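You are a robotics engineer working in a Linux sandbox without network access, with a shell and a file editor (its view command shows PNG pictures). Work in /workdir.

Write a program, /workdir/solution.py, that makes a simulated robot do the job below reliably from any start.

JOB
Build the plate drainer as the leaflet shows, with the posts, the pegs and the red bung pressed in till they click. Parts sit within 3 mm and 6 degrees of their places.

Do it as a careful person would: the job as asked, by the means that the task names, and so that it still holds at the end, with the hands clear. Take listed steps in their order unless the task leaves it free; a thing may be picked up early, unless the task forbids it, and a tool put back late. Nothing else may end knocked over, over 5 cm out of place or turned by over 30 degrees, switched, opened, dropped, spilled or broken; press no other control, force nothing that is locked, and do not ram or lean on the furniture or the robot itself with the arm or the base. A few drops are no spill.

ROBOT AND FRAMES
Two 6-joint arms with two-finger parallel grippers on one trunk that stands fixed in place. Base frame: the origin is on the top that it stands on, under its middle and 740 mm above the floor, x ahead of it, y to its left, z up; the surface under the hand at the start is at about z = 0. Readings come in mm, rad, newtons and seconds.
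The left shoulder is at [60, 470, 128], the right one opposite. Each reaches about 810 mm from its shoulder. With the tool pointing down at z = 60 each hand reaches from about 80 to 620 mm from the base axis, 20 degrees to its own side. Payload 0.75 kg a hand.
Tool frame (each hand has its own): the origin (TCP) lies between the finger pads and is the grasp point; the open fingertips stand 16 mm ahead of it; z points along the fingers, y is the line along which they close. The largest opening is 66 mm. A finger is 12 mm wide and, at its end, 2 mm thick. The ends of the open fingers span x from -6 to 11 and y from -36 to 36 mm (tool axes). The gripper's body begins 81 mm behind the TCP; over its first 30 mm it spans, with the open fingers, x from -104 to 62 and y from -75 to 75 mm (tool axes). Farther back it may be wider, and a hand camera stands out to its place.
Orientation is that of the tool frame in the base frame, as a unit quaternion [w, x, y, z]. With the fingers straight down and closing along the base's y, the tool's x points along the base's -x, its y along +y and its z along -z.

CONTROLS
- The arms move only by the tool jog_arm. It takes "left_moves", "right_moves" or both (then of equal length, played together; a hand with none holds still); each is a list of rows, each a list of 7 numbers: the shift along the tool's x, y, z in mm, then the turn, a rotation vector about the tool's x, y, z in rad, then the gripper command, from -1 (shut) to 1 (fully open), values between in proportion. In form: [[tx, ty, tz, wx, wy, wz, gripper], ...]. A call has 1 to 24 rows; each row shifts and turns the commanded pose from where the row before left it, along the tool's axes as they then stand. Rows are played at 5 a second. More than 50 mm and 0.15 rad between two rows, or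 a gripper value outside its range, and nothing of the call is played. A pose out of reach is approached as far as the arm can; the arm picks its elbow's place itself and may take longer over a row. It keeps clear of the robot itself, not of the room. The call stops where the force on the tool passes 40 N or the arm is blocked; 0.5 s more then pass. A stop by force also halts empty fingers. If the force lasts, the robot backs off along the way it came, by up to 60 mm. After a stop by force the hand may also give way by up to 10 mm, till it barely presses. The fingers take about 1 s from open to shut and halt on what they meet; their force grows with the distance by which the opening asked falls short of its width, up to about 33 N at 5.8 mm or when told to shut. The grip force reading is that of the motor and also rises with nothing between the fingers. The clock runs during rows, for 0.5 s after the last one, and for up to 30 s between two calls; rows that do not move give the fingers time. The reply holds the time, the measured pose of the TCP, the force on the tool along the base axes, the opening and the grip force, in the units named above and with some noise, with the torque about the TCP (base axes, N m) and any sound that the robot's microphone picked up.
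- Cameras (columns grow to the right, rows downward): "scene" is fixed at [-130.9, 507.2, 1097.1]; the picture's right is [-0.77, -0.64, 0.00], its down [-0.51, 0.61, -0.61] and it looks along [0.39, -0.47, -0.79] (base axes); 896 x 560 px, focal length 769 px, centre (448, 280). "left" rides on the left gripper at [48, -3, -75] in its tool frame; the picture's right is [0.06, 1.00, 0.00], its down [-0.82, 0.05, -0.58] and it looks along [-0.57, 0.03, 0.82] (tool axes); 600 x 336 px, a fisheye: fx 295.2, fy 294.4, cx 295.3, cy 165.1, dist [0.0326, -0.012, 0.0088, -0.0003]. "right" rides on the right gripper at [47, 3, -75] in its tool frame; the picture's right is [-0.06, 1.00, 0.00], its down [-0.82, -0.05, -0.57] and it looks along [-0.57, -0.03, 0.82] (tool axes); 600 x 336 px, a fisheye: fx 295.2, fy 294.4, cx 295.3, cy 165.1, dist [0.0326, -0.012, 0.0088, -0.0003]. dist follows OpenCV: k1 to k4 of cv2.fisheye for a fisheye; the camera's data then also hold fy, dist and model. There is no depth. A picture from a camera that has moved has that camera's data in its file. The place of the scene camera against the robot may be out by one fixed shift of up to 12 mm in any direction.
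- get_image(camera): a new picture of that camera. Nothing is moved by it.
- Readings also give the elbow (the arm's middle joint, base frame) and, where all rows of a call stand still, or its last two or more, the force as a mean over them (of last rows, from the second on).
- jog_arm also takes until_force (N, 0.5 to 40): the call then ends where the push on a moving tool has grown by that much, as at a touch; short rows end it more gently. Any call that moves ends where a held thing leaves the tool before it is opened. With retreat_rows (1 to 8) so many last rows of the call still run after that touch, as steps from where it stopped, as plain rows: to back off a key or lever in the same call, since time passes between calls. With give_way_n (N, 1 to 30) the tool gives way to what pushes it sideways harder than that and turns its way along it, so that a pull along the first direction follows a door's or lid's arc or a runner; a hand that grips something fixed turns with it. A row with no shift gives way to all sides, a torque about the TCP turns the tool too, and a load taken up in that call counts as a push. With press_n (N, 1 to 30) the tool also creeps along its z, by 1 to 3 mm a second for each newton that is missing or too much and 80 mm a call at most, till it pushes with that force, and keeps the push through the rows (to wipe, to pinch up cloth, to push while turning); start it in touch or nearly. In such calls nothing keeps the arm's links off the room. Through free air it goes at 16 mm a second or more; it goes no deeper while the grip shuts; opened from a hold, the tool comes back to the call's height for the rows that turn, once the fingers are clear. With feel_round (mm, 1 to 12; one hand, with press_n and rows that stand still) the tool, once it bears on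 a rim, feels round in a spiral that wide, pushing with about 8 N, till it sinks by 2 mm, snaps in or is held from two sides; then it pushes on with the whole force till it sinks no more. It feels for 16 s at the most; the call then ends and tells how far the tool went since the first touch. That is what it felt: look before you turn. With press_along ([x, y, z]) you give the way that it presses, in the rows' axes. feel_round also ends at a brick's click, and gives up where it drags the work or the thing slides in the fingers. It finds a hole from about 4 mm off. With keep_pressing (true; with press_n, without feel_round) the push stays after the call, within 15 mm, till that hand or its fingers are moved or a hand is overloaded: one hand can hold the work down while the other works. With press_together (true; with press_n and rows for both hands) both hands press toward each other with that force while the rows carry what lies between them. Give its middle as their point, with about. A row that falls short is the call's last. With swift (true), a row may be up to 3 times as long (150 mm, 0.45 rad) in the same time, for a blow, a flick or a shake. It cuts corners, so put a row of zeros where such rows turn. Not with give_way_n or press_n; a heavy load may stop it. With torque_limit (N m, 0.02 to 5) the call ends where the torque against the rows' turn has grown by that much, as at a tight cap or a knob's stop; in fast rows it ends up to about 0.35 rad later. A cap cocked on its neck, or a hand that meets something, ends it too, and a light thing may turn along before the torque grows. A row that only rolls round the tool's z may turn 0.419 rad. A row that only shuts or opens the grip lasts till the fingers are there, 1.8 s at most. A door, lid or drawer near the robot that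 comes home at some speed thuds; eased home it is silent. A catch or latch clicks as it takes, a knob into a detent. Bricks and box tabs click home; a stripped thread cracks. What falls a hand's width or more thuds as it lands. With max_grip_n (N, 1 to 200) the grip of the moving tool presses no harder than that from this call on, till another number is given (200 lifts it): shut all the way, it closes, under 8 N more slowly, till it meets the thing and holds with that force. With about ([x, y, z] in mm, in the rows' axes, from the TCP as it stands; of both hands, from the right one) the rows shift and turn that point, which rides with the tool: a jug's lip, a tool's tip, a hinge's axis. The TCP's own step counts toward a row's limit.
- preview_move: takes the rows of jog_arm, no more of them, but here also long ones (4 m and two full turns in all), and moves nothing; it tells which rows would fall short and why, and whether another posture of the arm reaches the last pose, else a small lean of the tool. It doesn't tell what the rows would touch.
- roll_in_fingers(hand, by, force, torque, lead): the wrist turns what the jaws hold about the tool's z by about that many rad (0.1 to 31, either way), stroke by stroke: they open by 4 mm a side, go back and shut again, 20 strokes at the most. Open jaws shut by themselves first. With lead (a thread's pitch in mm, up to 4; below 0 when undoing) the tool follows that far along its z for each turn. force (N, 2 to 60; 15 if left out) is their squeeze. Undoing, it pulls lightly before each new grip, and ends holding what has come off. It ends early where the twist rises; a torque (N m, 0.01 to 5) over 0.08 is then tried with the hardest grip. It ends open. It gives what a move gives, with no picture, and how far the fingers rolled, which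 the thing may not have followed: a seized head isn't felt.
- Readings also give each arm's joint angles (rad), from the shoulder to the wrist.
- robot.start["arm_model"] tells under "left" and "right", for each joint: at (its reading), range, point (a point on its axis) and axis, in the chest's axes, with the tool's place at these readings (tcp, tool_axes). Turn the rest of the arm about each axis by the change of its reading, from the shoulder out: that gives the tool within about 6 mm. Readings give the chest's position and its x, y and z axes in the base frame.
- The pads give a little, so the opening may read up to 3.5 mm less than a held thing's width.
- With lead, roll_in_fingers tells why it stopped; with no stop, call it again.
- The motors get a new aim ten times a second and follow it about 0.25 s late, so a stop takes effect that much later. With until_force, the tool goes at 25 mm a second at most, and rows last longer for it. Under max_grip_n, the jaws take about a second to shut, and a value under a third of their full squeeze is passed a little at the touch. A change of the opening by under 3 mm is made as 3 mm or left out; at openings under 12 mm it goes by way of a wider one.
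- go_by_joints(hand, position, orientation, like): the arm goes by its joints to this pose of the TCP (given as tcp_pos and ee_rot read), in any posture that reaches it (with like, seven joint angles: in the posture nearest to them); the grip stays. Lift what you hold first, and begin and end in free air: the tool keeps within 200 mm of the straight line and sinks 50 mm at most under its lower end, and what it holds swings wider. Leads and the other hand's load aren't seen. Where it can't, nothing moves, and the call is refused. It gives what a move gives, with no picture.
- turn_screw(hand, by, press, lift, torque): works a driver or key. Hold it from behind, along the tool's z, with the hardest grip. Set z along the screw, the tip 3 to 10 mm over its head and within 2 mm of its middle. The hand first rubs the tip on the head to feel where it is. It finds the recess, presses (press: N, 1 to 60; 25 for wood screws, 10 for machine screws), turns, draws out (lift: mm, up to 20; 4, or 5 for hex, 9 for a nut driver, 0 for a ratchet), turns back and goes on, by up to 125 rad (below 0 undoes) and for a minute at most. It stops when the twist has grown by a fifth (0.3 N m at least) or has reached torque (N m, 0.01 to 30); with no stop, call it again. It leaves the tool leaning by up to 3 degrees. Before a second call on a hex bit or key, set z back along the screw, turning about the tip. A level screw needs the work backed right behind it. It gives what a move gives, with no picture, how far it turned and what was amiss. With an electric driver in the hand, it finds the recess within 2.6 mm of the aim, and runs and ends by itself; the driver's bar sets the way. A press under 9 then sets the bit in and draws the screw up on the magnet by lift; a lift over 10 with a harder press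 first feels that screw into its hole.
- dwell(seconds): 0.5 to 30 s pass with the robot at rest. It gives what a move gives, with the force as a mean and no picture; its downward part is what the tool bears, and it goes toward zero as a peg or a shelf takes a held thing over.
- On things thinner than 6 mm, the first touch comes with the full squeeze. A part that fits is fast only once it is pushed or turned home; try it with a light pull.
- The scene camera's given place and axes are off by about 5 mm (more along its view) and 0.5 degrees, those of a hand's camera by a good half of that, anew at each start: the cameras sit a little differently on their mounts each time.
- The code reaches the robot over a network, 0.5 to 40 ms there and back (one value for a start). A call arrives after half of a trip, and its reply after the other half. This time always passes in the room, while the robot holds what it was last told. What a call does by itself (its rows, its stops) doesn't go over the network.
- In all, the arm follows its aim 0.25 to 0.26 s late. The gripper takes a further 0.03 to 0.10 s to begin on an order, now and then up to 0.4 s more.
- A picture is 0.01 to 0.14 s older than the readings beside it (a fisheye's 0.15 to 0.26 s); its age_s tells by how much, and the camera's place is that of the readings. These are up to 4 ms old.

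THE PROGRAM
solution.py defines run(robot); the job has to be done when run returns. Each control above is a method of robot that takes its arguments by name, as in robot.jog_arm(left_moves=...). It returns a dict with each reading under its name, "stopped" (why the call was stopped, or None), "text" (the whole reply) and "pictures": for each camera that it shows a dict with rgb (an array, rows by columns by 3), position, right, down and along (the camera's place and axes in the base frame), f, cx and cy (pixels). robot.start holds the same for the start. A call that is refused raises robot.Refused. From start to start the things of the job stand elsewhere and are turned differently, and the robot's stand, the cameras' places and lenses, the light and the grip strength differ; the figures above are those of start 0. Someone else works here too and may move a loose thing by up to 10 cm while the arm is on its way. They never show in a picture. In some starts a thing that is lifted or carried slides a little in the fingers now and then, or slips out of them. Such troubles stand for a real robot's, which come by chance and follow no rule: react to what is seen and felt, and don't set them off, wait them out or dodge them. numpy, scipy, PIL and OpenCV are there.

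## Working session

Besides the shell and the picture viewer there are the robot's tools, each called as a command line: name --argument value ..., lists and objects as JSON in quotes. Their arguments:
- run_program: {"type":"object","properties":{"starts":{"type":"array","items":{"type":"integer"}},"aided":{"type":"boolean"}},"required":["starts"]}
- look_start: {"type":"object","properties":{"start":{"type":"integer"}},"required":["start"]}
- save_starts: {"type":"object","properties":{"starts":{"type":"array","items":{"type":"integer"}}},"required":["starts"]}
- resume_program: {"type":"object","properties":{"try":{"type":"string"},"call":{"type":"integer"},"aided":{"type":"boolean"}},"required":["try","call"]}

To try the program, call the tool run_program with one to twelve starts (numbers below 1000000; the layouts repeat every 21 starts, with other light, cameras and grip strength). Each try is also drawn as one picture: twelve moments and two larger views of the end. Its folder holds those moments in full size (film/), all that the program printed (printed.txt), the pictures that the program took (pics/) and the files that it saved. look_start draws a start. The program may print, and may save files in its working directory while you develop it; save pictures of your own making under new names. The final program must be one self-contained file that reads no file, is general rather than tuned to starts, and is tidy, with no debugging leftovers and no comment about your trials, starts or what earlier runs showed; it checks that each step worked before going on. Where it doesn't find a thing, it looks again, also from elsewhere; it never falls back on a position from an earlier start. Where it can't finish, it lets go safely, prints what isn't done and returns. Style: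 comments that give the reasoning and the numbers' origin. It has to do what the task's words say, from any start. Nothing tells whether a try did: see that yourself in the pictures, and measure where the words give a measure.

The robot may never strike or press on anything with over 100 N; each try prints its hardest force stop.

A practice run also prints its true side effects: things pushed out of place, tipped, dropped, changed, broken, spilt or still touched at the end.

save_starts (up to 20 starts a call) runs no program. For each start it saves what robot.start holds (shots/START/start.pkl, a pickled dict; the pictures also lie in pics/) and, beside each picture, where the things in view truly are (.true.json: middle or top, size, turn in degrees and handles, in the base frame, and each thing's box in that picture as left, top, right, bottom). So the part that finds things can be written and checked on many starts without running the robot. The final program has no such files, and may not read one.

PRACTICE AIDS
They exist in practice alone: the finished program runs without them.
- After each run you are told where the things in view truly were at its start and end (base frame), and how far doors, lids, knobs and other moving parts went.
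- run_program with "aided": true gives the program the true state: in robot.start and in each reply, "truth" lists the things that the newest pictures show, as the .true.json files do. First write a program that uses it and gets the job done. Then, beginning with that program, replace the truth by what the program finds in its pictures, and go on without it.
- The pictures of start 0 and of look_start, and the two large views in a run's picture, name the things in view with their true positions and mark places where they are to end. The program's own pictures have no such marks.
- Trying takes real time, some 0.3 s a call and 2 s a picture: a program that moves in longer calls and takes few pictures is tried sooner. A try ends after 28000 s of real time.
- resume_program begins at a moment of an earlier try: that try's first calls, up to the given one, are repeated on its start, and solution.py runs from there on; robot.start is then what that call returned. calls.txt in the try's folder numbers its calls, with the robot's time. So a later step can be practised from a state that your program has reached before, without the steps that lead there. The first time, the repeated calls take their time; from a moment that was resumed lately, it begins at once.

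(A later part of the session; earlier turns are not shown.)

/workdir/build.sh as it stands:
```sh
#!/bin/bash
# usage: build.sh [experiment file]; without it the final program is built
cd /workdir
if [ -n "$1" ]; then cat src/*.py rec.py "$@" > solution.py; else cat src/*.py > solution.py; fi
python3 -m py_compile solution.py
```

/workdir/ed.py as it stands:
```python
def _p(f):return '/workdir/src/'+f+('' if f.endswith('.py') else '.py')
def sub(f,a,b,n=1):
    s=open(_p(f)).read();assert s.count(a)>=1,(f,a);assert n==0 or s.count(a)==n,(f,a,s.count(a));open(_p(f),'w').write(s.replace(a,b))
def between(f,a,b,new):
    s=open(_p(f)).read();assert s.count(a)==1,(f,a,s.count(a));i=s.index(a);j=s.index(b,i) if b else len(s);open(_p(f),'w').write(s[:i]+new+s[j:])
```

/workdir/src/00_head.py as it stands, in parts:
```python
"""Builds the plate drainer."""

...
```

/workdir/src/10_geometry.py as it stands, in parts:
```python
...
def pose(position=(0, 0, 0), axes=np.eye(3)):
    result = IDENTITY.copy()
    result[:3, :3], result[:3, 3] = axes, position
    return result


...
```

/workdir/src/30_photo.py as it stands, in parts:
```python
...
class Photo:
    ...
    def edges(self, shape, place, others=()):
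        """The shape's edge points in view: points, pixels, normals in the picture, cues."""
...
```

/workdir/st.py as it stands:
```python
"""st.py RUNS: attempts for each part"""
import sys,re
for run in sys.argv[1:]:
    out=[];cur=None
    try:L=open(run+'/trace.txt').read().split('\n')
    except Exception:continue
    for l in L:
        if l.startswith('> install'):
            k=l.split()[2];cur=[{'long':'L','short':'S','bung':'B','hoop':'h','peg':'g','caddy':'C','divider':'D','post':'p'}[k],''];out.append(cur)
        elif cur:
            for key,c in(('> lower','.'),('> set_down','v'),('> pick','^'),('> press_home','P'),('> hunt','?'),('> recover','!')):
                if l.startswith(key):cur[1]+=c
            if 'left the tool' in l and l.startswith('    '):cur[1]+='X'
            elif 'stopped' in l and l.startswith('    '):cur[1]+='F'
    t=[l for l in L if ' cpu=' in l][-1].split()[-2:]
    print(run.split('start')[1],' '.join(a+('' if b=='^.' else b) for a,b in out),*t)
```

```bash
cd /workdir && cat > e.py <<'EOF'
from ed import *
sub('00_head','"""Builds the plate drainer."""','''"""Builds the plate drainer as its leaflet shows: the bung, six hoops, two pegs, the caddy and its
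divider, four posts, then the long rails and the short ones.

The arms' readings are millimetres and degrees off, while most parts have to meet their seats
within about one millimetre. So the program goes by the hand cameras:

- Every thing has a shape made of edges. Matching a shape to a picture gives its pose.
- A chart (a Kalman filter) joins all such measurements, and so learns both where the things are
  and how each arm's readings err.
- One hand holds a part over its seat while the other hand's camera watches. The part is lowered
  in small steps, lifted and aimed anew if it meets a rim, and pressed home.
- A part counts as fitted when it has clicked, or shows in its place once it is let go of.
  Whatever is not where it was seen, or has slipped from the fingers, is looked for anew.
"""''')
EOF
python3 e.py && ./build.sh none.py && python3 fake.py quick 3 2>&1 | tail -5
```

```text
== 3
real 23 rss 110 cpu 23
```

run_program --starts '[92,93,94,95,96,97,98,99]'

```text
start 92: the program ran to its end; ended at 1099 s after 852 calls; force stops 0; side effects: none; picture: runs/023_start92/film.png
truly, at the start (base frame, mm): drainer base middle [385.0, -185.0, 16.0], turned -83.0 degrees; plate hoop middle [326.0, 167.0, 52.0], turned -90.0 degrees; plate hoop middle [326.0, 137.0, 52.0], turned -90.0 degrees; plate hoop middle [326.0, 107.0, 52.0], turned -90.0 degrees; plate hoop middle [326.0, 77.0, 52.0], turned -90.0 degrees; plate hoop middle [327.0, 47.0, 52.0], turned -90.0 degrees; plate hoop middle [327.0, 17.0, 52.0], turned -90.0 degrees; spoon caddy middle [511.0, -493.0, 43.0], turned -101.0 degrees; caddy divider middle [326.0, 197.0, 81.0], turned 0.0 degrees; long rail middle [155.0, 148.0, 5.0], turned 79.0 degrees; short rail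 middle [482.0, 164.0, 5.0], turned -116.0 degrees; long rail middle [106.0, -190.0, 5.0], turned 118.0 degrees; short rail middle [610.0, 167.0, 5.0], turned 106.0 degrees; drain bung middle [252.0, 269.0, 13.0], turned 165.0 degrees; corner post middle [197.0, -381.0, 60.0], turned -91.0 degrees; corner post middle [196.0, -426.0, 60.0], turned -91.0 degrees
truly, at the end (base frame, mm): drainer base middle [385.0, -185.0, 16.0], turned -84.0 degrees; plate hoop middle [389.0, -219.0, 56.0], turned -83.0 degrees; plate hoop middle [385.0, -193.0, 56.0], turned -83.0 degrees; plate hoop middle [382.0, -167.0, 56.0], turned -84.0 degrees; plate hoop middle [380.0, -141.0, 56.0], turned -84.0 degrees; plate hoop middle [377.0, -115.0, 56.0], turned -84.0 degrees; plate hoop middle [373.0, -90.0, 56.0], turned 97.0 degrees; spoon caddy middle [362.0, -277.0, 51.0], turned -83.0 degrees; caddy divider middle [363.0, -276.0, 61.0], turned 96.0 degrees; long rail middle [301.0, -194.0, 103.0], turned 96.0 degrees; short rail middle [369.0, -51.0, 113.0], turned 7.0 degrees; long rail middle [468.0, -175.0, 103.0], turned 97.0 degrees; short rail middle [399.0, -318.0, 113.0], turned -174.0 degrees; drain bung middle [370.0, -57.0, 22.0], turned -110.0 degrees; corner post middle [316.0, -327.0, 66.0], turned 158.0 degrees; corner post middle [483.0, -308.0, 66.0], turned -173.0 degrees
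real 1578 rss 173 cpu 88

start 93: the program ran to its end; ended at 579 s after 399 calls; force stops 0; side effects: none; picture: runs/023_start93/film.png
truly, at the start (base frame, mm): drainer base middle [399.0, -172.0, 16.0], turned -97.0 degrees; plate hoop middle [324.0, 186.0, 52.0], turned -106.0 degrees; plate hoop middle [315.0, 158.0, 52.0], turned -106.0 degrees; plate hoop middle [307.0, 129.0, 52.0], turned -106.0 degrees; plate hoop middle [298.0, 100.0, 52.0], turned -106.0 degrees; plate hoop middle [290.0, 71.0, 52.0], turned -106.0 degrees; plate hoop middle [282.0, 42.0, 52.0], turned -106.0 degrees; spoon caddy middle [550.0, -492.0, 43.0], turned 77.0 degrees; caddy divider middle [332.0, 215.0, 81.0], turned -16.0 degrees; long rail middle [146.0, -11.0, 5.0], turned -81.0 degrees; short rail middle [427.0, 168.0, 5.0], turned -95.0 degrees; long rail middle [229.0, -230.0, 5.0], turned -90.0 degrees; short rail middle [600.0, 150.0, 5.0], turned 68.0 degrees; drain bung middle [235.0, 333.0, 13.0], turned -41.0 degrees; corner post middle [291.0, -433.0, 60.0], turned -82.0 degrees; corner post middle [297.0, -477.0, 60.0], turned -82.0 degrees
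truly, at the end (base frame, mm): drainer base middle [399.0, -172.0, 16.0], turned -97.0 degrees; plate hoop middle [394.0, -206.0, 56.0], turned -97.0 degrees; plate hoop middle [397.0, -180.0, 56.0], turned -97.0 degrees; plate hoop middle [400.0, -154.0, 56.0], turned -97.0 degrees; plate hoop middle [404.0, -127.0, 56.0], turned -97.0 degrees; plate hoop middle [407.0, -102.0, 56.0], turned -97.0 degrees; plate hoop middle [411.0, -77.0, 56.0], turned -97.0 degrees; spoon caddy middle [611.0, -536.0, 43.0], turned 78.0 degrees; caddy divider middle [332.0, 215.0, 81.0], turned -16.0 degrees; long rail middle [146.0, -11.0, 5.0], turned -81.0 degrees; short rail middle [427.0, 168.0, 5.0], turned -95.0 degrees; long rail middle [229.0, -230.0, 5.0], turned -90.0 degrees; drain bung middle [415.0, -45.0, 22.0], turned -169.0 degrees; corner post middle [290.0, -433.0, 60.0], turned -83.0 degrees; corner post middle [296.0, -477.0, 60.0], turned -83.0 degrees; corner post middle [302.0, -522.0, 60.0], turned -83.0 degrees
Fitting a caddy: the caddy is not where it was seen.
Fitting a caddy: the caddy is out of reach.
Fitting a caddy: the caddy is out of reach.
Fitting a caddy: the caddy is out of reach.
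Fitting a caddy: the caddy is out of reach.
Fitting a caddy: the caddy is out of reach.
Fitting a caddy: the caddy is out of reach.
Fitting a caddy: the caddy is out of reach.
Not done, since the caddy is out of reach. Still to be fitted: caddy (1), divider (1), post (4), long rail (2), short rail (2).
real 906 rss 257 cpu 156

start 94: the program ran to its end; ended at 1015 s after 763 calls; force stops 0; side effects: none; picture: runs/023_start94/film.png
truly, at the start (base frame, mm): drainer base middle [378.0, -185.0, 16.0], turned -92.0 degrees; plate hoop middle [284.0, 157.0, 52.0], turned -89.0 degrees; plate hoop middle [285.0, 127.0, 52.0], turned -89.0 degrees; plate hoop middle [285.0, 97.0, 52.0], turned -89.0 degrees; plate hoop middle [286.0, 67.0, 52.0], turned -89.0 degrees; plate hoop middle [286.0, 37.0, 52.0], turned -89.0 degrees; plate hoop middle [286.0, 7.0, 52.0], turned -89.0 degrees; spoon caddy middle [505.0, -480.0, 43.0], turned -145.0 degrees; caddy divider middle [284.0, 187.0, 81.0], turned 1.0 degrees; long rail middle [99.0, 36.0, 5.0], turned -82.0 degrees; short rail middle [556.0, 183.0, 5.0], turned -174.0 degrees; long rail middle [122.0, -261.0, 5.0], turned -39.0 degrees; short rail middle [514.0, -82.0, 5.0], turned 91.0 degrees; drain bung middle [573.0, 237.0, 13.0], turned 173.0 degrees; corner post middle [328.0, -385.0, 60.0], turned -93.0 degrees; corner post middle [325.0, -430.0, 60.0], turned -93.0 degrees
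truly, at the end (base frame, mm): drainer base middle [379.0, -187.0, 16.0], turned -92.0 degrees; plate hoop middle [377.0, -221.0, 56.0], turned -92.0 degrees; plate hoop middle [379.0, -195.0, 56.0], turned -92.0 degrees; plate hoop middle [380.0, -168.0, 56.0], turned -92.0 degrees; plate hoop middle [380.0, -143.0, 56.0], turned -93.0 degrees; plate hoop middle [382.0, -116.0, 56.0], turned -92.0 degrees; plate hoop middle [382.0, -91.0, 56.0], turned 87.0 degrees; spoon caddy middle [344.0, -275.0, 51.0], turned 88.0 degrees; caddy divider middle [345.0, -275.0, 61.0], turned -92.0 degrees; long rail middle [296.0, -183.0, 103.0], turned -92.0 degrees; short rail middle [384.0, -53.0, 113.0], turned 178.0 degrees; long rail middle [463.0, -190.0, 103.0], turned -92.0 degrees; short rail middle [373.0, -321.0, 113.0], turned -2.0 degrees; drain bung middle [384.0, -58.0, 23.0], turned 106.0 degrees; corner post middle [457.0, -325.0, 66.0], turned -137.0 degrees; corner post middle [300.0, -50.0, 66.0], turned 88.0 degrees
real 1435 rss 170 cpu 84

start 95: the program ran to its end; ended at 1215 s after 898 calls; force stops 0; side effects: none; picture: runs/023_start95/film.png
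truly, at the start (base frame, mm): drainer base middle [386.0, -181.0, 16.0], turned -89.0 degrees; plate hoop middle [225.0, 185.0, 52.0], turned -75.0 degrees; plate hoop middle [232.0, 156.0, 52.0], turned -75.0 degrees; plate hoop middle [240.0, 127.0, 52.0], turned -75.0 degrees; plate hoop middle [247.0, 98.0, 52.0], turned -75.0 degrees; plate hoop middle [255.0, 69.0, 52.0], turned -75.0 degrees; plate hoop middle [262.0, 40.0, 52.0], turned -75.0 degrees; spoon caddy middle [504.0, -498.0, 43.0], turned -41.0 degrees; caddy divider middle [217.0, 214.0, 81.0], turned 15.0 degrees; long rail middle [122.0, -205.0, 5.0], turned 66.0 degrees; short rail middle [146.0, 294.0, 5.0], turned 12.0 degrees; long rail middle [247.0, -337.0, 5.0], turned -89.0 degrees; short rail middle [455.0, 180.0, 5.0], turned 75.0 degrees; drain bung middle [369.0, 52.0, 13.0], turned -137.0 degrees; corner post middle [307.0, -433.0, 60.0], turned -85.0 degrees; corner post middle [311.0, -478.0, 60.0], turned -85.0 degrees
truly, at the end (base frame, mm): drainer base middle [385.0, -182.0, 16.0], turned -89.0 degrees; plate hoop middle [386.0, -214.0, 56.0], turned -89.0 degrees; plate hoop middle [385.0, -188.0, 56.0], turned -89.0 degrees; plate hoop middle [385.0, -164.0, 56.0], turned -89.0 degrees; plate hoop middle [385.0, -137.0, 56.0], turned -89.0 degrees; plate hoop middle [385.0, -110.0, 56.0], turned -89.0 degrees; plate hoop middle [384.0, -84.0, 56.0], turned -89.0 degrees; spoon caddy middle [355.0, -271.0, 51.0], turned 90.0 degrees; caddy divider middle [355.0, -271.0, 61.0], turned 90.0 degrees; long rail middle [470.0, -180.0, 103.0], turned 91.0 degrees; short rail middle [387.0, -315.0, 113.0], turned -179.0 degrees; long rail middle [302.0, -182.0, 103.0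], turned -89.0 degrees; short rail middle [384.0, -47.0, 113.0], turned 1.0 degrees; drain bung middle [384.0, -54.0, 22.0], turned -165.0 degrees; corner post middle [300.0, -49.0, 66.0], turned -45.0 degrees; corner post middle [468.0, -46.0, 66.0], turned -132.0 degrees
Fitting a caddy: the right arm stopped in row 5 (right hand): the held thing left the tool; the commanded pose is now the measured one.
real 1783 rss 278 cpu 203

start 96: the program ran to its end; ended at 1043 s after 824 calls; force stops 0; side effects: none; picture: runs/023_start96/film.png
truly, at the start (base frame, mm): drainer base middle [368.0, -169.0, 16.0], turned -89.0 degrees; plate hoop middle [328.0, 175.0, 52.0], turned -87.0 degrees; plate hoop middle [330.0, 145.0, 52.0], turned -87.0 degrees; plate hoop middle [332.0, 115.0, 52.0], turned -87.0 degrees; plate hoop middle [334.0, 85.0, 52.0], turned -87.0 degrees; plate hoop middle [335.0, 55.0, 52.0], turned -87.0 degrees; plate hoop middle [337.0, 25.0, 52.0], turned -87.0 degrees; spoon caddy middle [388.0, -457.0, 43.0], turned 131.0 degrees; caddy divider middle [327.0, 205.0, 81.0], turned 3.0 degrees; long rail middle [237.0, -53.0, 5.0], turned -91.0 degrees; short rail middle [433.0, 108.0, 5.0], turned -98.0 degrees; long rail middle [87.0, -214.0, 5.0], turned -105.0 degrees; short rail middle [504.0, 17.0, 5.0], turned 86.0 degrees; drain bung middle [227.0, 145.0, 13.0], turned -133.0 degrees; corner post middle [255.0, -402.0, 60.0], turned -106.0 degrees; corner post middle [242.0, -445.0, 60.0], turned -106.0 degrees
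truly, at the end (base frame, mm): drainer base middle [369.0, -168.0, 16.0], turned -89.0 degrees; plate hoop middle [370.0, -202.0, 56.0], turned -89.0 degrees; plate hoop middle [369.0, -176.0, 56.0], turned -89.0 degrees; plate hoop middle [369.0, -150.0, 56.0], turned -89.0 degrees; plate hoop middle [368.0, -124.0, 56.0], turned -89.0 degrees; plate hoop middle [367.0, -98.0, 56.0], turned -89.0 degrees; plate hoop middle [367.0, -72.0, 56.0], turned -89.0 degrees; spoon caddy middle [339.0, -258.0, 51.0], turned 91.0 degrees; caddy divider middle [339.0, -257.0, 61.0], turned -89.0 degrees; long rail middle [285.0, -170.0, 103.0], turned 91.0 degrees; short rail middle [366.0, -33.0, 113.0], turned 1.0 degrees; long rail middle [454.0, -166.0, 103.0], turned 91.0 degrees; short rail middle [372.0, -302.0, 113.0], turned 1.0 degrees; drain bung middle [366.0, -40.0, 22.0], turned 143.0 degrees; corner post middle [456.0, -300.0, 66.0], turned -149.0 degrees; corner post middle [282.0, -35.0, 66.0], turned -135.0 degrees
real 1473 rss 173 cpu 93

start 97: the program ran to its end; ended at 986 s after 752 calls; force stops 0; side effects: none; picture: runs/023_start97/film.png
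truly, at the start (base frame, mm): drainer base middle [398.0, -159.0, 16.0], turned -83.0 degrees; plate hoop middle [313.0, 199.0, 52.0], turned -90.0 degrees; plate hoop middle [313.0, 169.0, 52.0], turned -90.0 degrees; plate hoop middle [313.0, 139.0, 52.0], turned -90.0 degrees; plate hoop middle [312.0, 109.0, 52.0], turned -90.0 degrees; plate hoop middle [312.0, 79.0, 52.0], turned -90.0 degrees; plate hoop middle [312.0, 49.0, 52.0], turned -90.0 degrees; spoon caddy middle [475.0, -406.0, 43.0], turned -172.0 degrees; caddy divider middle [313.0, 229.0, 81.0], turned 0.0 degrees; long rail middle [186.0, 33.0, 5.0], turned 78.0 degrees; short rail middle [461.0, 116.0, 5.0], turned -92.0 degrees; long rail middle [205.0, -325.0, 5.0], turned -96.0 degrees; short rail middle [602.0, 137.0, 5.0], turned -12.0 degrees; drain bung middle [402.0, 116.0, 13.0], turned -135.0 degrees; corner post middle [291.0, -368.0, 60.0], turned -99.0 degrees; corner post middle [285.0, -412.0, 60.0], turned -99.0 degrees
truly, at the end (base frame, mm): drainer base middle [398.0, -159.0, 16.0], turned -83.0 degrees; plate hoop middle [402.0, -193.0, 56.0], turned -83.0 degrees; plate hoop middle [399.0, -167.0, 56.0], turned -84.0 degrees; plate hoop middle [396.0, -141.0, 56.0], turned -83.0 degrees; plate hoop middle [393.0, -117.0, 56.0], turned -83.0 degrees; plate hoop middle [390.0, -90.0, 56.0], turned -84.0 degrees; plate hoop middle [387.0, -64.0, 56.0], turned -83.0 degrees; spoon caddy middle [376.0, -253.0, 51.0], turned 96.0 degrees; caddy divider middle [376.0, -253.0, 61.0], turned 96.0 degrees; long rail middle [481.0, -150.0, 103.0], turned 97.0 degrees; short rail middle [382.0, -26.0, 113.0], turned 7.0 degrees; long rail middle [314.0, -169.0, 103.0],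 turned -83.0 degrees; short rail middle [414.0, -292.0, 113.0], turned 7.0 degrees; drain bung middle [383.0, -32.0, 22.0], turned -37.0 degrees; corner post middle [299.0, -36.0, 66.0], turned 52.0 degrees; corner post middle [496.0, -283.0, 66.0], turned 156.0 degrees
real 1424 rss 169 cpu 88

start 98: the program ran to its end; ended at 982 s after 781 calls; force stops 0; side effects: none; picture: runs/023_start98/film.png
truly, at the start (base frame, mm): drainer base middle [419.0, -181.0, 16.0], turned -92.0 degrees; plate hoop middle [333.0, 195.0, 52.0], turned -89.0 degrees; plate hoop middle [333.0, 165.0, 52.0], turned -89.0 degrees; plate hoop middle [334.0, 135.0, 52.0], turned -89.0 degrees; plate hoop middle [335.0, 105.0, 52.0], turned -89.0 degrees; plate hoop middle [336.0, 75.0, 52.0], turned -89.0 degrees; plate hoop middle [336.0, 45.0, 52.0], turned -89.0 degrees; spoon caddy middle [509.0, -481.0, 43.0], turned -71.0 degrees; caddy divider middle [332.0, 225.0, 81.0], turned 1.0 degrees; long rail middle [166.0, -92.0, 5.0], turned -114.0 degrees; short rail middle [455.0, 87.0, 5.0], turned -90.0 degrees; long rail middle [181.0, -388.0, 5.0], turned -89.0 degrees; short rail middle [539.0, 151.0, 5.0], turned -112.0 degrees; drain bung middle [147.0, 142.0, 13.0], turned 5.0 degrees; corner post middle [366.0, -428.0, 60.0], turned -127.0 degrees; corner post middle [339.0, -463.0, 60.0], turned -127.0 degrees
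truly, at the end (base frame, mm): drainer base middle [420.0, -181.0, 16.0], turned -93.0 degrees; plate hoop middle [418.0, -214.0, 56.0], turned -93.0 degrees; plate hoop middle [420.0, -189.0, 56.0], turned -93.0 degrees; plate hoop middle [421.0, -163.0, 56.0], turned -93.0 degrees; plate hoop middle [422.0, -136.0, 56.0], turned -93.0 degrees; plate hoop middle [424.0, -109.0, 56.0], turned -93.0 degrees; plate hoop middle [425.0, -85.0, 56.0], turned -93.0 degrees; spoon caddy middle [384.0, -268.0, 51.0], turned -93.0 degrees; caddy divider middle [385.0, -267.0, 61.0], turned -93.0 degrees; long rail middle [504.0, -185.0, 103.0], turned -93.0 degrees; short rail middle [412.0, -314.0, 113.0], turned 177.0 degrees; long rail middle [336.0, -175.0, 103.0], turned -93.0 degrees; short rail middle [427.0, -47.0, 113.0], turned -3.0 degrees; drain bung middle [427.0, -53.0, 22.0], turned -18.0 degrees; corner post middle [511.0, -51.0, 66.0], turned -3.0 degrees; corner post middle [496.0, -319.0, 66.0], turned 144.0 degrees
real 1376 rss 170 cpu 83

start 99: the program ran to its end; ended at 1044 s after 830 calls; force stops 0; side effects: none; picture: runs/023_start99/film.png
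truly, at the start (base frame, mm): drainer base middle [413.0, -154.0, 16.0], turned -89.0 degrees; plate hoop middle [261.0, 210.0, 52.0], turned -82.0 degrees; plate hoop middle [265.0, 180.0, 52.0], turned -82.0 degrees; plate hoop middle [270.0, 150.0, 52.0], turned -82.0 degrees; plate hoop middle [274.0, 120.0, 52.0], turned -82.0 degrees; plate hoop middle [278.0, 91.0, 52.0], turned -82.0 degrees; plate hoop middle [282.0, 61.0, 52.0], turned -82.0 degrees; spoon caddy middle [320.0, -539.0, 43.0], turned -100.0 degrees; caddy divider middle [257.0, 239.0, 81.0], turned 8.0 degrees; long rail middle [112.0, 180.0, 5.0], turned -67.0 degrees; short rail middle [492.0, 145.0, 5.0], turned 91.0 degrees; long rail middle [191.0, -329.0, 5.0], turned 83.0 degrees; short rail middle [619.0, 168.0, 5.0], turned 93.0 degrees; drain bung middle [395.0, 144.0, 13.0], turned 163.0 degrees; corner post middle [372.0, -348.0, 60.0], turned -87.0 degrees; corner post middle [374.0, -393.0, 60.0], turned -87.0 degrees
truly, at the end (base frame, mm): drainer base middle [414.0, -150.0, 16.0], turned -89.0 degrees; plate hoop middle [415.0, -183.0, 56.0], turned -88.0 degrees; plate hoop middle [414.0, -157.0, 56.0], turned -88.0 degrees; plate hoop middle [413.0, -131.0, 56.0], turned -89.0 degrees; plate hoop middle [413.0, -105.0, 56.0], turned -88.0 degrees; plate hoop middle [412.0, -79.0, 56.0], turned -88.0 degrees; plate hoop middle [411.0, -53.0, 56.0], turned -88.0 degrees; spoon caddy middle [385.0, -241.0, 51.0], turned -89.0 degrees; caddy divider middle [385.0, -242.0, 61.0], turned 91.0 degrees; long rail middle [331.0, -152.0, 103.0], turned -89.0 degrees; short rail middle [410.0, -15.0, 113.0], turned -179.0 degrees; long rail middle [498.0, -147.0, 103.0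], turned -89.0 degrees; short rail middle [417.0, -284.0, 113.0], turned 1.0 degrees; drain bung middle [411.0, -22.0, 22.0], turned 146.0 degrees; corner post middle [333.0, -286.0, 66.0], turned -30.0 degrees; corner post middle [501.0, -281.0, 66.0], turned 166.0 degrees
real 1448 rss 174 cpu 94
```

View /workdir/runs/023_start93/film.png

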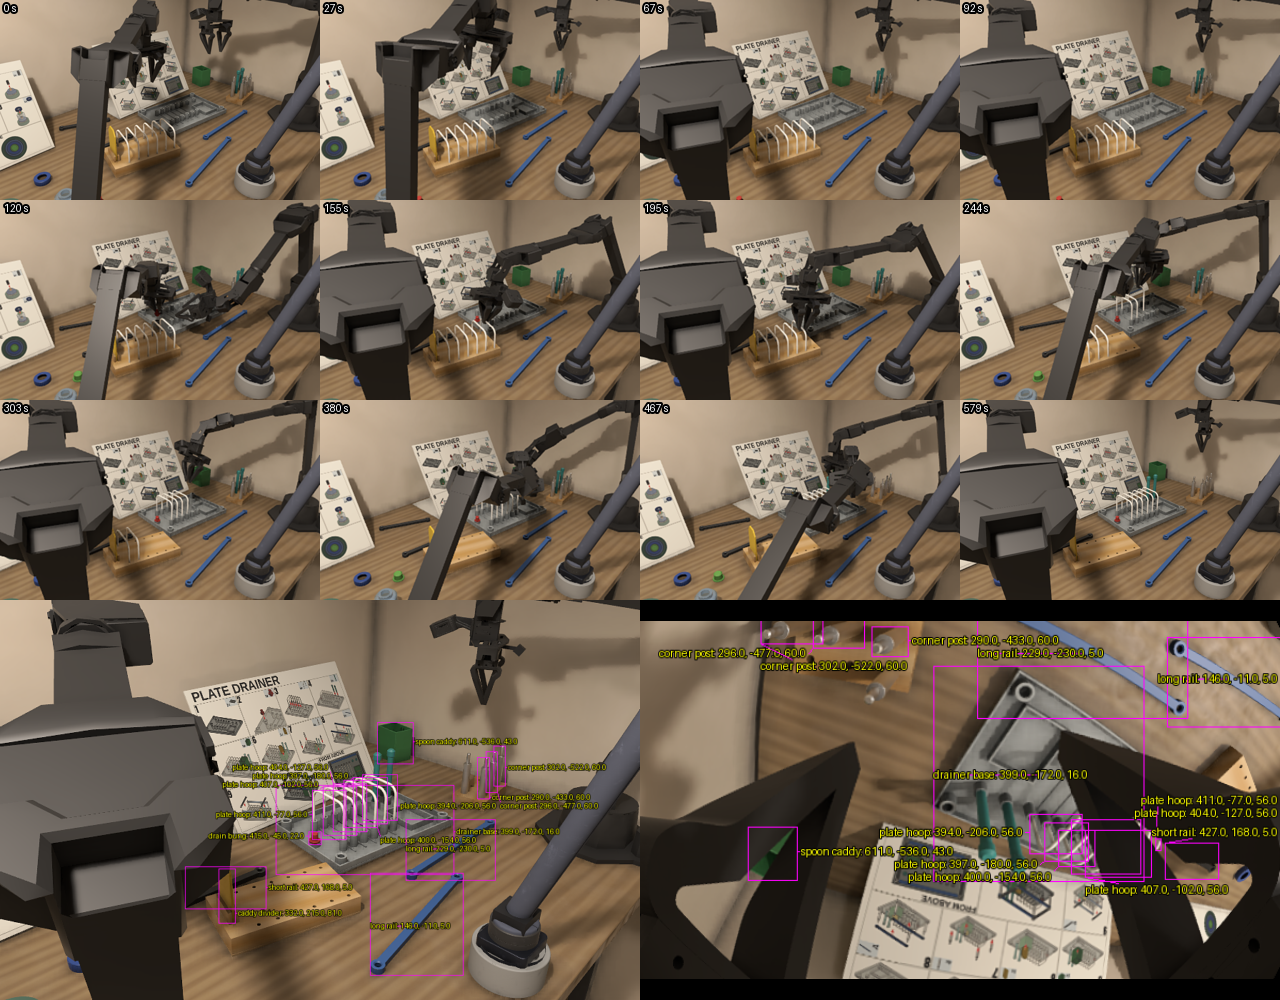

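```bash
cd /workdir && python3 st.py runs/023* && grep -n "install caddy" runs/023_start93/trace.txt; tail -70 runs/023_start93/trace.txt | cut -c1-170; cat rp.py; cat t26.py
```

```text
92 B h h h h h h g g C D^^...... p p p p L L S S^v^. t=1094.4 cpu=88
93 B h h h h h h g g C^!?!!!!!!! t=543.5 cpu=156
94 B^.. h h h h h h g g C D^^. p p p p L L S S^v^. t=1008.8 cpu=84
95 B h^.. h h h h h g^.. g C^X!?^v^.. D^^.. p p p p L L S S^v^. t=1209.6 cpu=203
96 B h h h h h h g g C D^^... p p p p L L S S^v^. t=1038.3 cpu=93
97 B h h h h h h g g C D^^. p p p p L L S S^v^. t=980.1 cpu=87
98 B h^.. h h h h h g g C D^^. p p p p L L S S^v^. t=975.9 cpu=82
99 B h h h h h h g g C^.. D^^.... p p p p L L S S^v^. t=1038.8 cpu=93
465:> install caddy #373 t=474.7 cpu=45
> pick right peg grasp[0]  #337 t=428.5 cpu=43
> reach_for right peg grasp[0]  #338 t=433.6 cpu=43
   [340] r block n=291 s=0.79 [-1.5 -0.9 -1.2] [-0.1 -0.1  0. ] 
   [340] r peg n=88 s=0.74 [-0.1 -0.1 -0. ] [ 0. -0. -0.] 
< reach_for [ 0.03 -0.19 -0.47 -0.   -0.   -0.  ]
> fit peg peg  #347 t=443.7 cpu=44
> watch peg  #348 t=448.3 cpu=44
< watch [ 1.3   1.03  0.44 -0.52  0.99  0.77]
   [350] l base n=348 s=0.63 [-0.7 -1.1  0.2] [0.1 0.1 0.1] 
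   [351] r base n=270 s=0.83 [-0.7  0.7  0.7] [ 0.   0.3 -0. ] 
   [350] l peg n=53 s=0.74 [ 1.6 -1.4  0.2] [-0.3  0.  -0.1] 
   [351] r peg n=49 s=0.68 [ 1.4 -0.4  0.7] [-0.3 -0.  -0.1] 
   [354] l base n=346 s=0.62 [-0.3 -0.9  0.2] [0.1 0.1 0.1] 
   [355] r base n=274 s=0.82 [-0.2  0.8  0.7] [ 0.   0.2 -0.1] 
   [354] l peg n=52 s=0.68 [ 0.1 -0.7  0. ] [-0.1  0.  -0. ] 
   [355] r peg n=49 s=0.65 [ 0.  -0.3  0.3] [-0.2 -0.1 -0.1] 
> lower peg  peg 6 #356 t=455.6 cpu=45
    356 [-0.3 -0.2  8.5] F [1.7 0.3 3.1] gap 11.0 lag [ 2  4  6  0 -2 -1] 
    357 [-0.4  0.1  7.6] F [1.1 1.2 2. ] gap 11.0 lag [ 2  3 11 -3 -8  1] 
    358 [-0.7  0.1  4.5] F [0.7 0.5 3.2] gap 11.0 lag [ 2  4  7 -3 -3  3] 
    359 [-0.4 -0.2  3.1] F [-1.9 -0.5  3.4] gap 11.0 lag [ 1  3  8 -3 -5  3] 
    360 [-0.4 -0.2  2.3] F [0.6 1.1 1.9] gap 11.0 lag [ 2  3 10 -3 -8  3] 
    361 [-0.4 -0.3 -1. ] F [0.6 0.6 3.1] gap 11.0 lag [ 1  5  6 -3 -3  4] 
    362 [ 0.8  0.6 -3.3] F [ 0.5 -0.5  3.5] gap 11.0 lag [2 6 3 2 1 1] 
    363 [ 0.2  1.  -7.2] F [-0.9 -0.8  7.3] gap 11.0 lag [ 1  9  7  5 -3  0] 
> press right 12 2.5 #364 t=464.0 cpu=45
    364 [ 0.1  0.1 -4.9 -0.1  0.4 -0. ] F [2.1 0.6 7.4] gap 11.0 lag [ 2  5 10  4  2  0] 
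    365 [ 0.1  0.1 -5.1 -0.1  0.4 -0.1] F [4.8 2.4 6.2] gap 11.0 lag [ 2 -4  8  1 -1  0] 
    366 [ 0.   0.1 -5.4 -0.2  0.3 -0.2] F [7.4 3.4 5. ] gap 11.0 lag [  2 -11   7   0  -3  -2] 
< lower [0.35 0.66 5.35]
> press right 33 13 #367 t=467.5 cpu=45
    367 [-0.3 -0.3 -0.6  0.1 -0.2 -0. ] F [6.4 3.3 8.8] gap 11.0 lag [ 2  1  7  3  4 -2] 
    368 [-0.4 -0.3 -0.8  0.2 -0.2 -0.1] F [ 3.   1.2 11.1] gap 11.0 lag [ 2 13 10  5  7 -3] 
    369 [-1.  -0.3 -5.4  0.1  0.4 -0.2] F [ 4.1  1.6 11.3] gap 11.0 lag [ 4 15 12  3 12 -3] heard: snap
    370 [-1.  -0.4 -5.4  0.   0.5 -0.1] F [ 0.1 -0.5  3. ] gap 11.0 lag [ 5  1  4 -3  8 -2] 
< fit True
> install caddy #373 t=474.7 cpu=45
> pick right caddy grasp[2]  #373 t=474.7 cpu=46
> reach_for right caddy grasp[2]  #374 t=479.3 cpu=46
   [376] r caddy n=181 s=0.09 [0.1 1.5 0.3] [-0.3  0.  -0.2] REJECTED
   [376] r caddy n=178 s=0.26 [-28.8 -12.1   0.1] [-0.1  0.  -2. ] REJECTED
> confirm caddy #377 t=483.8 cpu=46
   [378] r caddy n=198 s=0.23 [-31.1 -16.5  -0.4] [ 0.3 -0.1  4.6] REJECTED
   [380] r caddy n=171 s=0.21 [-28.6 -34.5   0.4] [ 0.1 -0.  -1.9] REJECTED
   [382] r caddy n=116 s=0.12 [-22.4  -0.2   0. ] [ 0.  -0.   0.7] REJECTED
< confirm False
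!  reach_for the caddy is not where it was seen
!  pick the caddy is not where it was seen
> recover #383 t=492.5 cpu=47
> hunt caddy #383 t=492.5 cpu=47
> rummage caddy   #391 t=503.1 cpu=49
   [384] r caddy n=119 s=0.88 [-3.6  3.4  0.1] [-0.1 -0.1 -2.5] 
   [386] r caddy n=131 s=0.79 [-3.1  3.3 -0.6] [-0.2  0.  -2.6] 
   [388] r caddy n=156 s=0.80 [-3.2  2.8 -1.4] [-0.1  0.2 -2.8] 
   [390] r caddy n=152 s=0.73 [-2.7  3.  -2.3] [ 0.2  0.  -2.7] 
< rummage True
> rummage caddy   #399 t=543.5 cpu=86
   [392] r caddy n=144 s=0.75 [20.1 -1.8 -0.2] [ -0.1  -0.  -31. ] 
   [394] r caddy n=143 s=0.85 [19.6 -1.2 -0.3] [  0.   -0.  -31.1] 
   [396] r caddy n=127 s=0.71 [19.3 -1.8 -0.4] [ -0.1   0.2 -31.2] 
   [398] r caddy n=97 s=0.88 [20.1 -1.7 -0. ] [  0.2   0.1 -31.1] 
< rummage True
> recover #399 t=543.5 cpu=121
> recover #399 t=543.5 cpu=126
> recover #399 t=543.5 cpu=132
> recover #399 t=543.5 cpu=138
> recover #399 t=543.5 cpu=145
> recover #399 t=543.5 cpu=150
> recover #399 t=543.5 cpu=156
!  install the caddy is out of reach
"""rp.py RUN n1 n2 ... : replays a run's own program on its recorded replies; saves the builder just before call n."""
import pickle,sys,os,io,cv2,numpy as np
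def tables(ns):
    K={v.name:v for v in ns.values() if isinstance(v,ns['Kind'])}
    T={('K',n):k for n,k in K.items()}
    for n,k in K.items():
        for f in('grasps','offers','presses'):
            for i,g in enumerate(getattr(k,f)):T['G',n,f,i]=g
    for n,v in ns.items():
        if isinstance(v,type) and v.__module__==ns['Kind'].__module__:T['C',n]=v
    return T
def save(B,ns,path):
    ids={id(v):k for k,v in tables(ns).items()};ids[id(B.left.robot)]=('R',)
    class P(pickle.Pickler):
        def persistent_id(s,o):return ids.get(id(o))
    keep=[a.last_photo for a in B.arms]
    for a in B.arms:a.last_photo=None
    P(open(path,'wb')).dump(B)
    for a,p in zip(B.arms,keep):a.last_photo=p
def restore(run,n,ns,robot=None):
    T=tables(ns);T['R',]=robot
    class U(pickle.Unpickler):
        def persistent_load(s,k):return T[tuple(k)]
    return U(open(f'/workdir/{run}/state_{n}.pkl','rb')).load()
class Done(BaseException):pass
class Replay:
    class Refused(Exception):pass
    def __init__(s,run,hook=None,at=0):
        s.run=run;s.rec=pickle.load(open(run+'/log.pkl','rb'));s.i=at;s.hook=hook
        s.start=dict(s.rec[0][2]);s.start['pictures']={c:dict(p,rgb=cv2.imread(f'{run}/pics/000_{c}.png')[...,::-1]) for c,p in s.start['pictures'].items()}
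    def __getattr__(s,name):
        def f(**k):
            s.i+=1
            if s.hook:s.hook(s.i)
            if s.i>=len(s.rec):raise Done
            n,kk,o=s.rec[s.i]
            if n!=name or set(kk)!=set(k):print('diverged at',s.i);raise Done
            o=dict(o);o['pictures']={c:dict(p,rgb=cv2.imread(f'{s.run}/im/{s.i:04d}_{c}.png')[...,::-1]) for c,p in o['pictures'].items()}
            return o
        return f
if __name__=='__main__':
    run=os.path.abspath(sys.argv[1]);ns={'__name__':'sol'};stops=list(map(int,sys.argv[2:]));exec(open(run+'/solution.py').read(),ns);box=[]
    init=ns['Builder'].__init__
    def init2(B,r):init(B,r);box.append(B)
    ns['Builder'].__init__=init2
    def hook(i):
        if i in stops:save(box[0],ns,f'{run}/state_{i}.pkl');print('saved',i,flush=True)
        if i>=max(stops):raise Done
    os.makedirs('/tmp/rp%d'%os.getpid());os.chdir('/tmp/rp%d'%os.getpid())
    ns['Rec'].__getattr__=lambda s,n:(lambda **k:(lambda o:(s.log.append((n,k,s._strip(o))),o)[1])(getattr(s._r,n)(**k)))
    ns['snap']=lambda *a:None
    try:ns['run'](Replay(run,hook))
    except Done:pass
"""t26.py kind-index.. : planner coverage for fallen parts"""
import sys,os
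args=sys.argv[1:];sys.argv=['x','quick']
src=open('/workdir/fake.py').read().split("if __name__=='__main__':")[0];exec(src)
os.makedirs('/tmp/t26_%d'%os.getpid());os.chdir('/tmp/t26_%d'%os.getpid());ns['note']=lambda *a:None;ns['snap']=lambda *a:None
def setup(k,layout):
    global n;n=layout;B=Builder(ns['Rec'](Fake(n)));base=B.survey();S=list(B.seats(base))
    for s in S[:k]:
        p=[p for p in B.all(s.kind) if p not in B.fitted][0];p.holder,p.seat=s.holder,s.where;B.fitted.append(p)
    for a in B.arms:B.park(a)
    return B,S[k]
def scatter(B,part,r,far,rest=None):
    c=part.place[:2,3].copy();h=heading(part.place);part.holder=None;part.taken=True
    sp=Space(B.right,[t for t in B.things if t is not part],None)
    for i in range(999):
        j=r.integers(len(part.kind.rests)) if rest is None else rest;rail='rail' in part.kind.name
        p=on_table(*(c+r.normal(size=2)*far),h+r.normal()*.25 if rail else r.uniform(-np.pi,np.pi))@part.kind.rests[j]
        b=moved_balls(p,part.kind.shape.balls)
        if all(t.kind.shape.gap(moved_balls(inverse(t.place),b),1)>.5 for t in B.things if t is not part) and b[:,0].min()>0:part.seat=p;return j
def plan(B,part,seat):
    F={a:B.holds(a,part,seat.place,seat.depth+B.CLEAR,seat.kind.grasps) for a in B.arms};pre=''
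    for _ in range(4):
        c=B.choose([part],F)
        if c:break
        try:B.shove(part)
        except Trouble as e:print(e);return pre+'REACH'
        pre+='S';part.lost=False
    else:return pre+'REACH'
    arm,_,g,turn=c
    if g in F[arm]:return pre+'direct'
    p=B.passage(arm,part,g,inverse(g.tool),F)
    return pre+('nopass' if p is None else p.func.__name__)
if __name__=='__main__':
  import collections
  for a in args:
    k,far,rest,cnt=(a.split(',')+[None]*3)[:4];k=int(k);far=float(far or 40);rest=int(rest) if rest else None;C=collections.Counter();t0=time.time()
    for i in range(int(cnt or 21)):
        r=np.random.default_rng(i);B,seat=setup(k,i%21);parts=[p for p in B.all(seat.kind) if p not in B.fitted];part=parts[r.integers(len(parts))]
        j=scatter(B,part,r,far,rest);B.square(part);p0=part.place;t1=time.time();o=plan(B,part,seat);C[j,o]+=1
        if 'REACH' in o:print('  ',seat.kind.name,i,'rest',j,o,moved(p0,part.kind.shape.middle).round(),moved(part.place,part.kind.shape.middle).round(),'z',part.place[:3,2].round(1),'x',part.place[:3,0].round(1),round(time.time()-t1),flush=True)
    print(seat.kind.name,sorted(C.items()),round(time.time()-t0),flush=True)
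```

```bash
cd /workdir && cat src/70_space.py src/35_hand.py; sed -n 1,60p src/55_arm.py; time python3 rp.py runs/023_start93 399 2>&1 | tail
```

```text
# ---------------------------------------------------------------------------------------------
# Planning: postures and ways that keep an arm clear of everything known.
# ---------------------------------------------------------------------------------------------

FAR, NEAR = 16.0, 2.5       # clearances: for quick moves (the tool sags by up to 10 mm), for slow ones
HANDY = 400.0               # an arm works best this far from its shoulder
STANDOFF = 60.0             # the hand comes straight at a part, and leaves it, over this distance


def strain(angles):
    """How unhandy a posture is: a stretched arm and a straight or twisted wrist place badly."""
    return (2 * max(0.9 - angles[2], 0) + 2 * max(0.8 - angles[4], 0) + 0.4 * abs(angles[3])
            + max(abs(angles[5]) - 2.3, 0) + 2 * max(angles[2] - 2.4, 0))


def effort(a, b):
    return float(np.linalg.norm((a - b) * (1, 1, 1, 0.4, 0.5, 0.3)))


def load(opening, part=None, seat=None):
    """Balls, in the tool's frame, for the hand and what it holds."""
    balls = hand_balls(round(opening))
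    return balls if part is None else np.vstack([balls, moved_balls(part.seat if seat is None else seat, part.kind.shape.balls)])


class Space:
    """A snapshot of what one arm has to keep clear of."""

    def __init__(self, arm, things, other_arm):
        self.arm, self.other_arm = arm, other_arm
        self.solids = [(thing.kind, inverse(thing.place)) for thing in things]
        bounds = np.array([thing.kind.shape.bounds for thing in things])
        self.middles = np.array([moved(thing.place, b.mean(0)) for thing, b in zip(things, bounds)])
        self.halves = np.array([abs(thing.place[:3, :3]) @ (b[1] - b[0]) / 2 for thing, b in zip(things, bounds)])

    @staticmethod
    def between(a, b):
        return (cdist(a[:, :3], b[:, :3]) - a[:, 3:] - b[:, 3]).min()

    def gap(self, balls, least):
        """The distance from some balls to the nearest thing, or `least` if that is less."""
        outside = np.maximum(abs(balls[:, None, :3] - self.middles) - self.halves, 0)
        rough = (np.sqrt(dots(outside, outside)) - balls[:, 3:]).min(0)
        for (kind, back), distance in zip(self.solids, rough):
            if distance < least + kind.berth:
                least = kind.shape.gap(moved_balls(back, balls), least + kind.berth) - kind.berth
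        return least

    def clearance(self, angles, in_hand, enough=60.0, apart=6.0):
        balls = self.arm.balls(angles, in_hand)
        links, hand = balls[:-len(in_hand)], balls[-len(in_hand):]
        # Links are drawn generously, so the hand may come right up to those of its own arm.
        own = self.between(links[:-3], hand) + 20
        # Fingertips may graze the table when they take something off it.
        table = (balls[:, 2] - balls[:, 3]).min() + NEAR + 1
        return self.gap(balls, min(enough, own, table, self.between(balls, self.other_arm) - apart))

    def stretch(self, first, last, in_hand, seed=None):
        """The postures at both ends of a straight move, and its clearance; None if it won't do."""
        count, path, least = int(np.linalg.norm(last[:3, 3] - first[:3, 3]) / 15) + 2, [seed], FAR
        for share in np.linspace(0, 1, count):
            path.append(self.arm.solve(blend(first, last, share), path[-1]))
            if self.arm.ease(path[-1]) < 0:
                return None
            least = min(least, self.clearance(path[-1], in_hand, least))
            if least < NEAR:
                return None
        return path[1], path[-1], least

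    def room(self, angles, in_hand):
        """The clearance on a journey. Small things on the table aren't charted, so the hand stays over
        them; and the robot guards the other arm by its own readings, which are up to 20 mm out."""
        hand = moved_balls(self.arm.true_pose(angles), in_hand)
        return min(self.clearance(angles, in_hand, apart=25), (hand[:, 2] - hand[:, 3]).min() - 25)

    def passable(self, a, b, in_hand, want):
        """Whether the joints may run straight from a to b; tight ends must widen out on the way."""
        ends = [self.room(angles, in_hand) - 1.5 for angles in (a, b)]
        probes = np.array([self.arm.balls(angles, in_hand)[:, :3] for angles in np.linspace(a, b, 5)])
        length = 4 * np.linalg.norm(np.diff(probes, axis=0), axis=2).max() + 1e-6
        gone = 0.0
        while gone < length:
            need = min(want - 1.5, ends[0] + 0.1 * gone, ends[1] + 0.1 * (length - gone))
            spare = self.room(a + (b - a) * gone / length, in_hand) - need
            if spare < 0:
                return False
            gone += max(spare, 8)
        return True

    def route(self, goal, in_hand, want):
        """A way to a posture, or None. Ways grow from both ends till they meet: first through
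        higher and drawn-in postures, then through random ones near those reached so far."""
        start, arm, random = self.arm.angles, self.arm, np.random.default_rng(0)
        if self.passable(start, goal, in_hand, want):
            return [goal]
        anchors, trees = [start, goal, (start + goal) / 2], ([[start]], [[goal]])
        vias = [arm.solve(shift(z=rise) @ arm.true_pose(q), q) for q in anchors for rise in (50, 110, 170)]
        vias += [q - np.array([0, lean, 0, 0, 0, 0]) for q in anchors for lean in (0.15, 0.35)]
        vias = sorted((q for q in vias if q is not None), key=lambda q: effort(start, q) + effort(q, goal))
        strays = (tree[random.integers(len(tree))][-1] + random.normal((0, -0.1, -0.1, 0, 0, 0), 0.25)
                  for tree in trees * 150)
        for via in chain(vias, strays):
            if arm.ease(via) < 0 or self.room(via, in_hand) < want:
                continue
            for tree in trees:
                for way in sorted(tree, key=lambda way: effort(way[-1], via))[:3]:
                    if self.passable(way[-1], via, in_hand, want):
                        tree.append(way + [via])
                        break
            if all(tree[-1][-1] is via for tree in trees):
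                return self.shortened(trees[0][-1] + trees[1][-1][-2::-1], in_hand, want)
        return None

    def shortened(self, way, in_hand, want):
        """A way's postures after its first, less those that can be cut out."""
        if len(way) == 1:
            return []
        skip = next((i for i in range(len(way) - 1, 1, -1) if self.passable(way[0], way[i], in_hand, want)), 1)
        return [way[skip]] + self.shortened(way[skip:], in_hand, want)

    def visits(self, frame, kind, grasp, seat, rise, count=5):
        """Ways to have a hand at a part that stands at `frame`: (cost, turn), the best first.

        The open hand must be able to come and go along its fingers, and the shut one to carry the
        part, which has the pose `seat` in the hand, straight up or down over `rise`.
        """
        postures = [(self.arm.posture(frame @ turn @ inverse(seat)), turn) for turn in kind.turns]
        postures = sorted((p for p in postures if self.arm.ease(p[0]) > -0.25), key=lambda p: strain(p[0]))
        found, shut = [], load(grasp.width)
        for rough, turn in postures:
            tool = frame @ turn @ inverse(seat)
            coming = self.stretch(tool, tool @ shift(z=-STANDOFF), load(grasp.opening), rough)
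            lifting = coming and self.stretch(tool, shift(z=rise) @ tool, shut, coming[0])
            if lifting:
                found.append((strain(coming[0]) + 4 / min(coming[2], lifting[2]), turn))
                if len(found) == count:
                    break
        return sorted(found, key=lambda visit: visit[0])


# ---------------------------------------------------------------------------------------------
# The gripper, in the tool's frame. A finger's points are given from the plane of its pad.
# ---------------------------------------------------------------------------------------------

OPEN = 66.0
PAD_X, TIP_Z = 3.5, 16.0        # the middle of the fingertips' ends
# Two convex bodies that together cover a finger as its camera sees it: blade and knuckle.
FINGER_BODIES = [
    np.array([(8.5, 0, 16), (-1, 0, 16), (8.8, 2.5, 16), (21, 32, -47), (-28, 7.5, -57), (-22, 45, -57), (15, 8, -57)]),
    np.array([(x, y, z) for y in (6, 26) for x, z in ((29, -52), (26, -46), (18, -46), (24, -62), (10, -70))])]


def finger_outline(gap):
    """The three edges of each fingertip that stand out dark against the room."""
    s, to_camera = Shape(), np.array([0.5, 0, -0.9])
    for side in (1, -1):
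        mirror, pad = np.array([1, side, 1]), side * gap / 2 * Y
        for a, b, inward in (((8.8, 3.1, 14.9), (14.9, 18, -16.9), -Z), ((7.8, -0.1, 15.9), (-0.7, -0.1, 15.9), Y),
                             ((-0.7, -0.1, 15.9), (-20.7, 5.5, -36.9), Y)):
            s.add(*s.between(a * mirror + pad, b * mirror + pad, 1.5), to_camera, -to_camera - inward * mirror, 0, DARK)
    return s


@cache
def hand_balls(gap):
    """Balls (x, y, z, radius) that fill the gripper, for keeping it off things."""
    balls = []
    for z in (14.5, 12, 9, 5, 0, -7, -16, -27, -40, -54):
        back = TIP_Z - z
        inner, outer = 0.1 * max(back - 10, 0), 2.5 + 0.42 * back
        radius, half = (outer - inner) / 2, 4.5 + 0.34 * back
        for x in np.linspace(radius - half, half - radius, max(2, int(half / radius) + 1)):
            balls += [(x + PAD_X - 0.03 * back, side * (gap / 2 + inner + radius), z, radius) for side in (1, -1)]
    balls += [(x, y, -94, 15) for x in (-12, 12) for y in range(-60, 61, 15)]           # the fingers' slide
    balls += [(0, 0, z, 34) for z in (-115, -145, -175, -200)]                           # motor and wrist
    balls += [(50, 0, -80, 15), (34, 0, -95, 15)]                                        # camera
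    balls += [(-50, 0, -140, 22), (-82, 0, -116, 28), (-90, 0, -140, 30)]                # bracket
    return np.array(balls)


# ---------------------------------------------------------------------------------------------
# An arm: its kinematics, the errors of these, and moves that allow for the joints' friction.
# ---------------------------------------------------------------------------------------------

class Trouble(Exception):
    """A step did not work out; the caller may try it another way."""


class Missing(Trouble):
    """A thing was looked for everywhere in vain."""


class Chain:
    """The arm as robot.start describes it: six revolute joints."""

    JOINTS = [0, 1, 3, 4, 5, 6]     # the third entry of the readings is no joint

    def __init__(self, start, side):
        model, chest = start["arm_model"][side], pose(start["chest position"])
        self.home, self.limits = np.array(model["at"])[self.JOINTS], np.array(model["range"])[self.JOINTS]
        self.axes = unit(np.array(model["axis"])[self.JOINTS])
        self.points = moved(chest, np.array(model["point"])[self.JOINTS])
        self.tool = chest @ pose(model["tcp"], Rotation.from_matrix(np.transpose(model["tool_axes"])).as_matrix())
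        self.twists = np.zeros((6, 4, 4))
        self.twists[:, :3, :3], self.twists[:, :3, 3] = cross(np.eye(3), self.axes[:, None]), cross(self.points, self.axes)
        self.squares = self.twists @ self.twists

    def forward(self, angles):
        """The tool's pose, and each joint's axis and a point on it, by Rodrigues' formula."""
        turn = (angles - self.home)[:, None, None]
        links = IDENTITY + np.sin(turn) * self.twists + (1 - np.cos(turn)) * self.squares
        for i in range(1, 6):
            links[i] = links[i - 1] @ links[i]
        turned = links[:, :3, :3]
        return links[5] @ self.tool, dots(turned, self.axes[:, None]), dots(turned, self.points[:, None]) + links[:, :3, 3]

    def slopes(self, angles):
        """The tool's pose and its Jacobian."""
        tool, axes, points = self.forward(angles)
        return tool, jacobian(tool, axes, points)


def jacobian(tool, axes, points):
    """How each joint shifts and turns the tool, in base axes."""
    return np.concatenate([cross(axes, tool[:3, 3] - points), axes], 1).T


def pose_error(goal, now):
    return np.concatenate([goal[:3, 3] - now[:3, 3], cv2.Rodrigues(goal[:3, :3] @ now[:3, :3].T)[0].ravel()])


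def blend(a, b, share):
    error = pose_error(b, a) * share
    return pose(a[:3, 3] + error[:3], rotation(error[3:]) @ a[:3, :3])


class HandPhoto(Photo):
    def __init__(self, picture, arm):
        super().__init__(picture)
        self.arm = arm
Fitting a caddy: the caddy is out of reach.
Fitting a caddy: the caddy is out of reach.
Fitting a caddy: the caddy is out of reach.
Fitting a caddy: the caddy is out of reach.
Fitting a caddy: the caddy is out of reach.
Fitting a caddy: the caddy is out of reach.
Fitting a caddy: the caddy is out of reach.
Not done, since the caddy is out of reach. Still to be fitted: caddy (1), divider (1), post (4), long rail (2), short rail (2).
saved 399
real 147 rss 256 cpu 154
real	2m27.862s
user	2m32.083s
sys	0m2.007s
```

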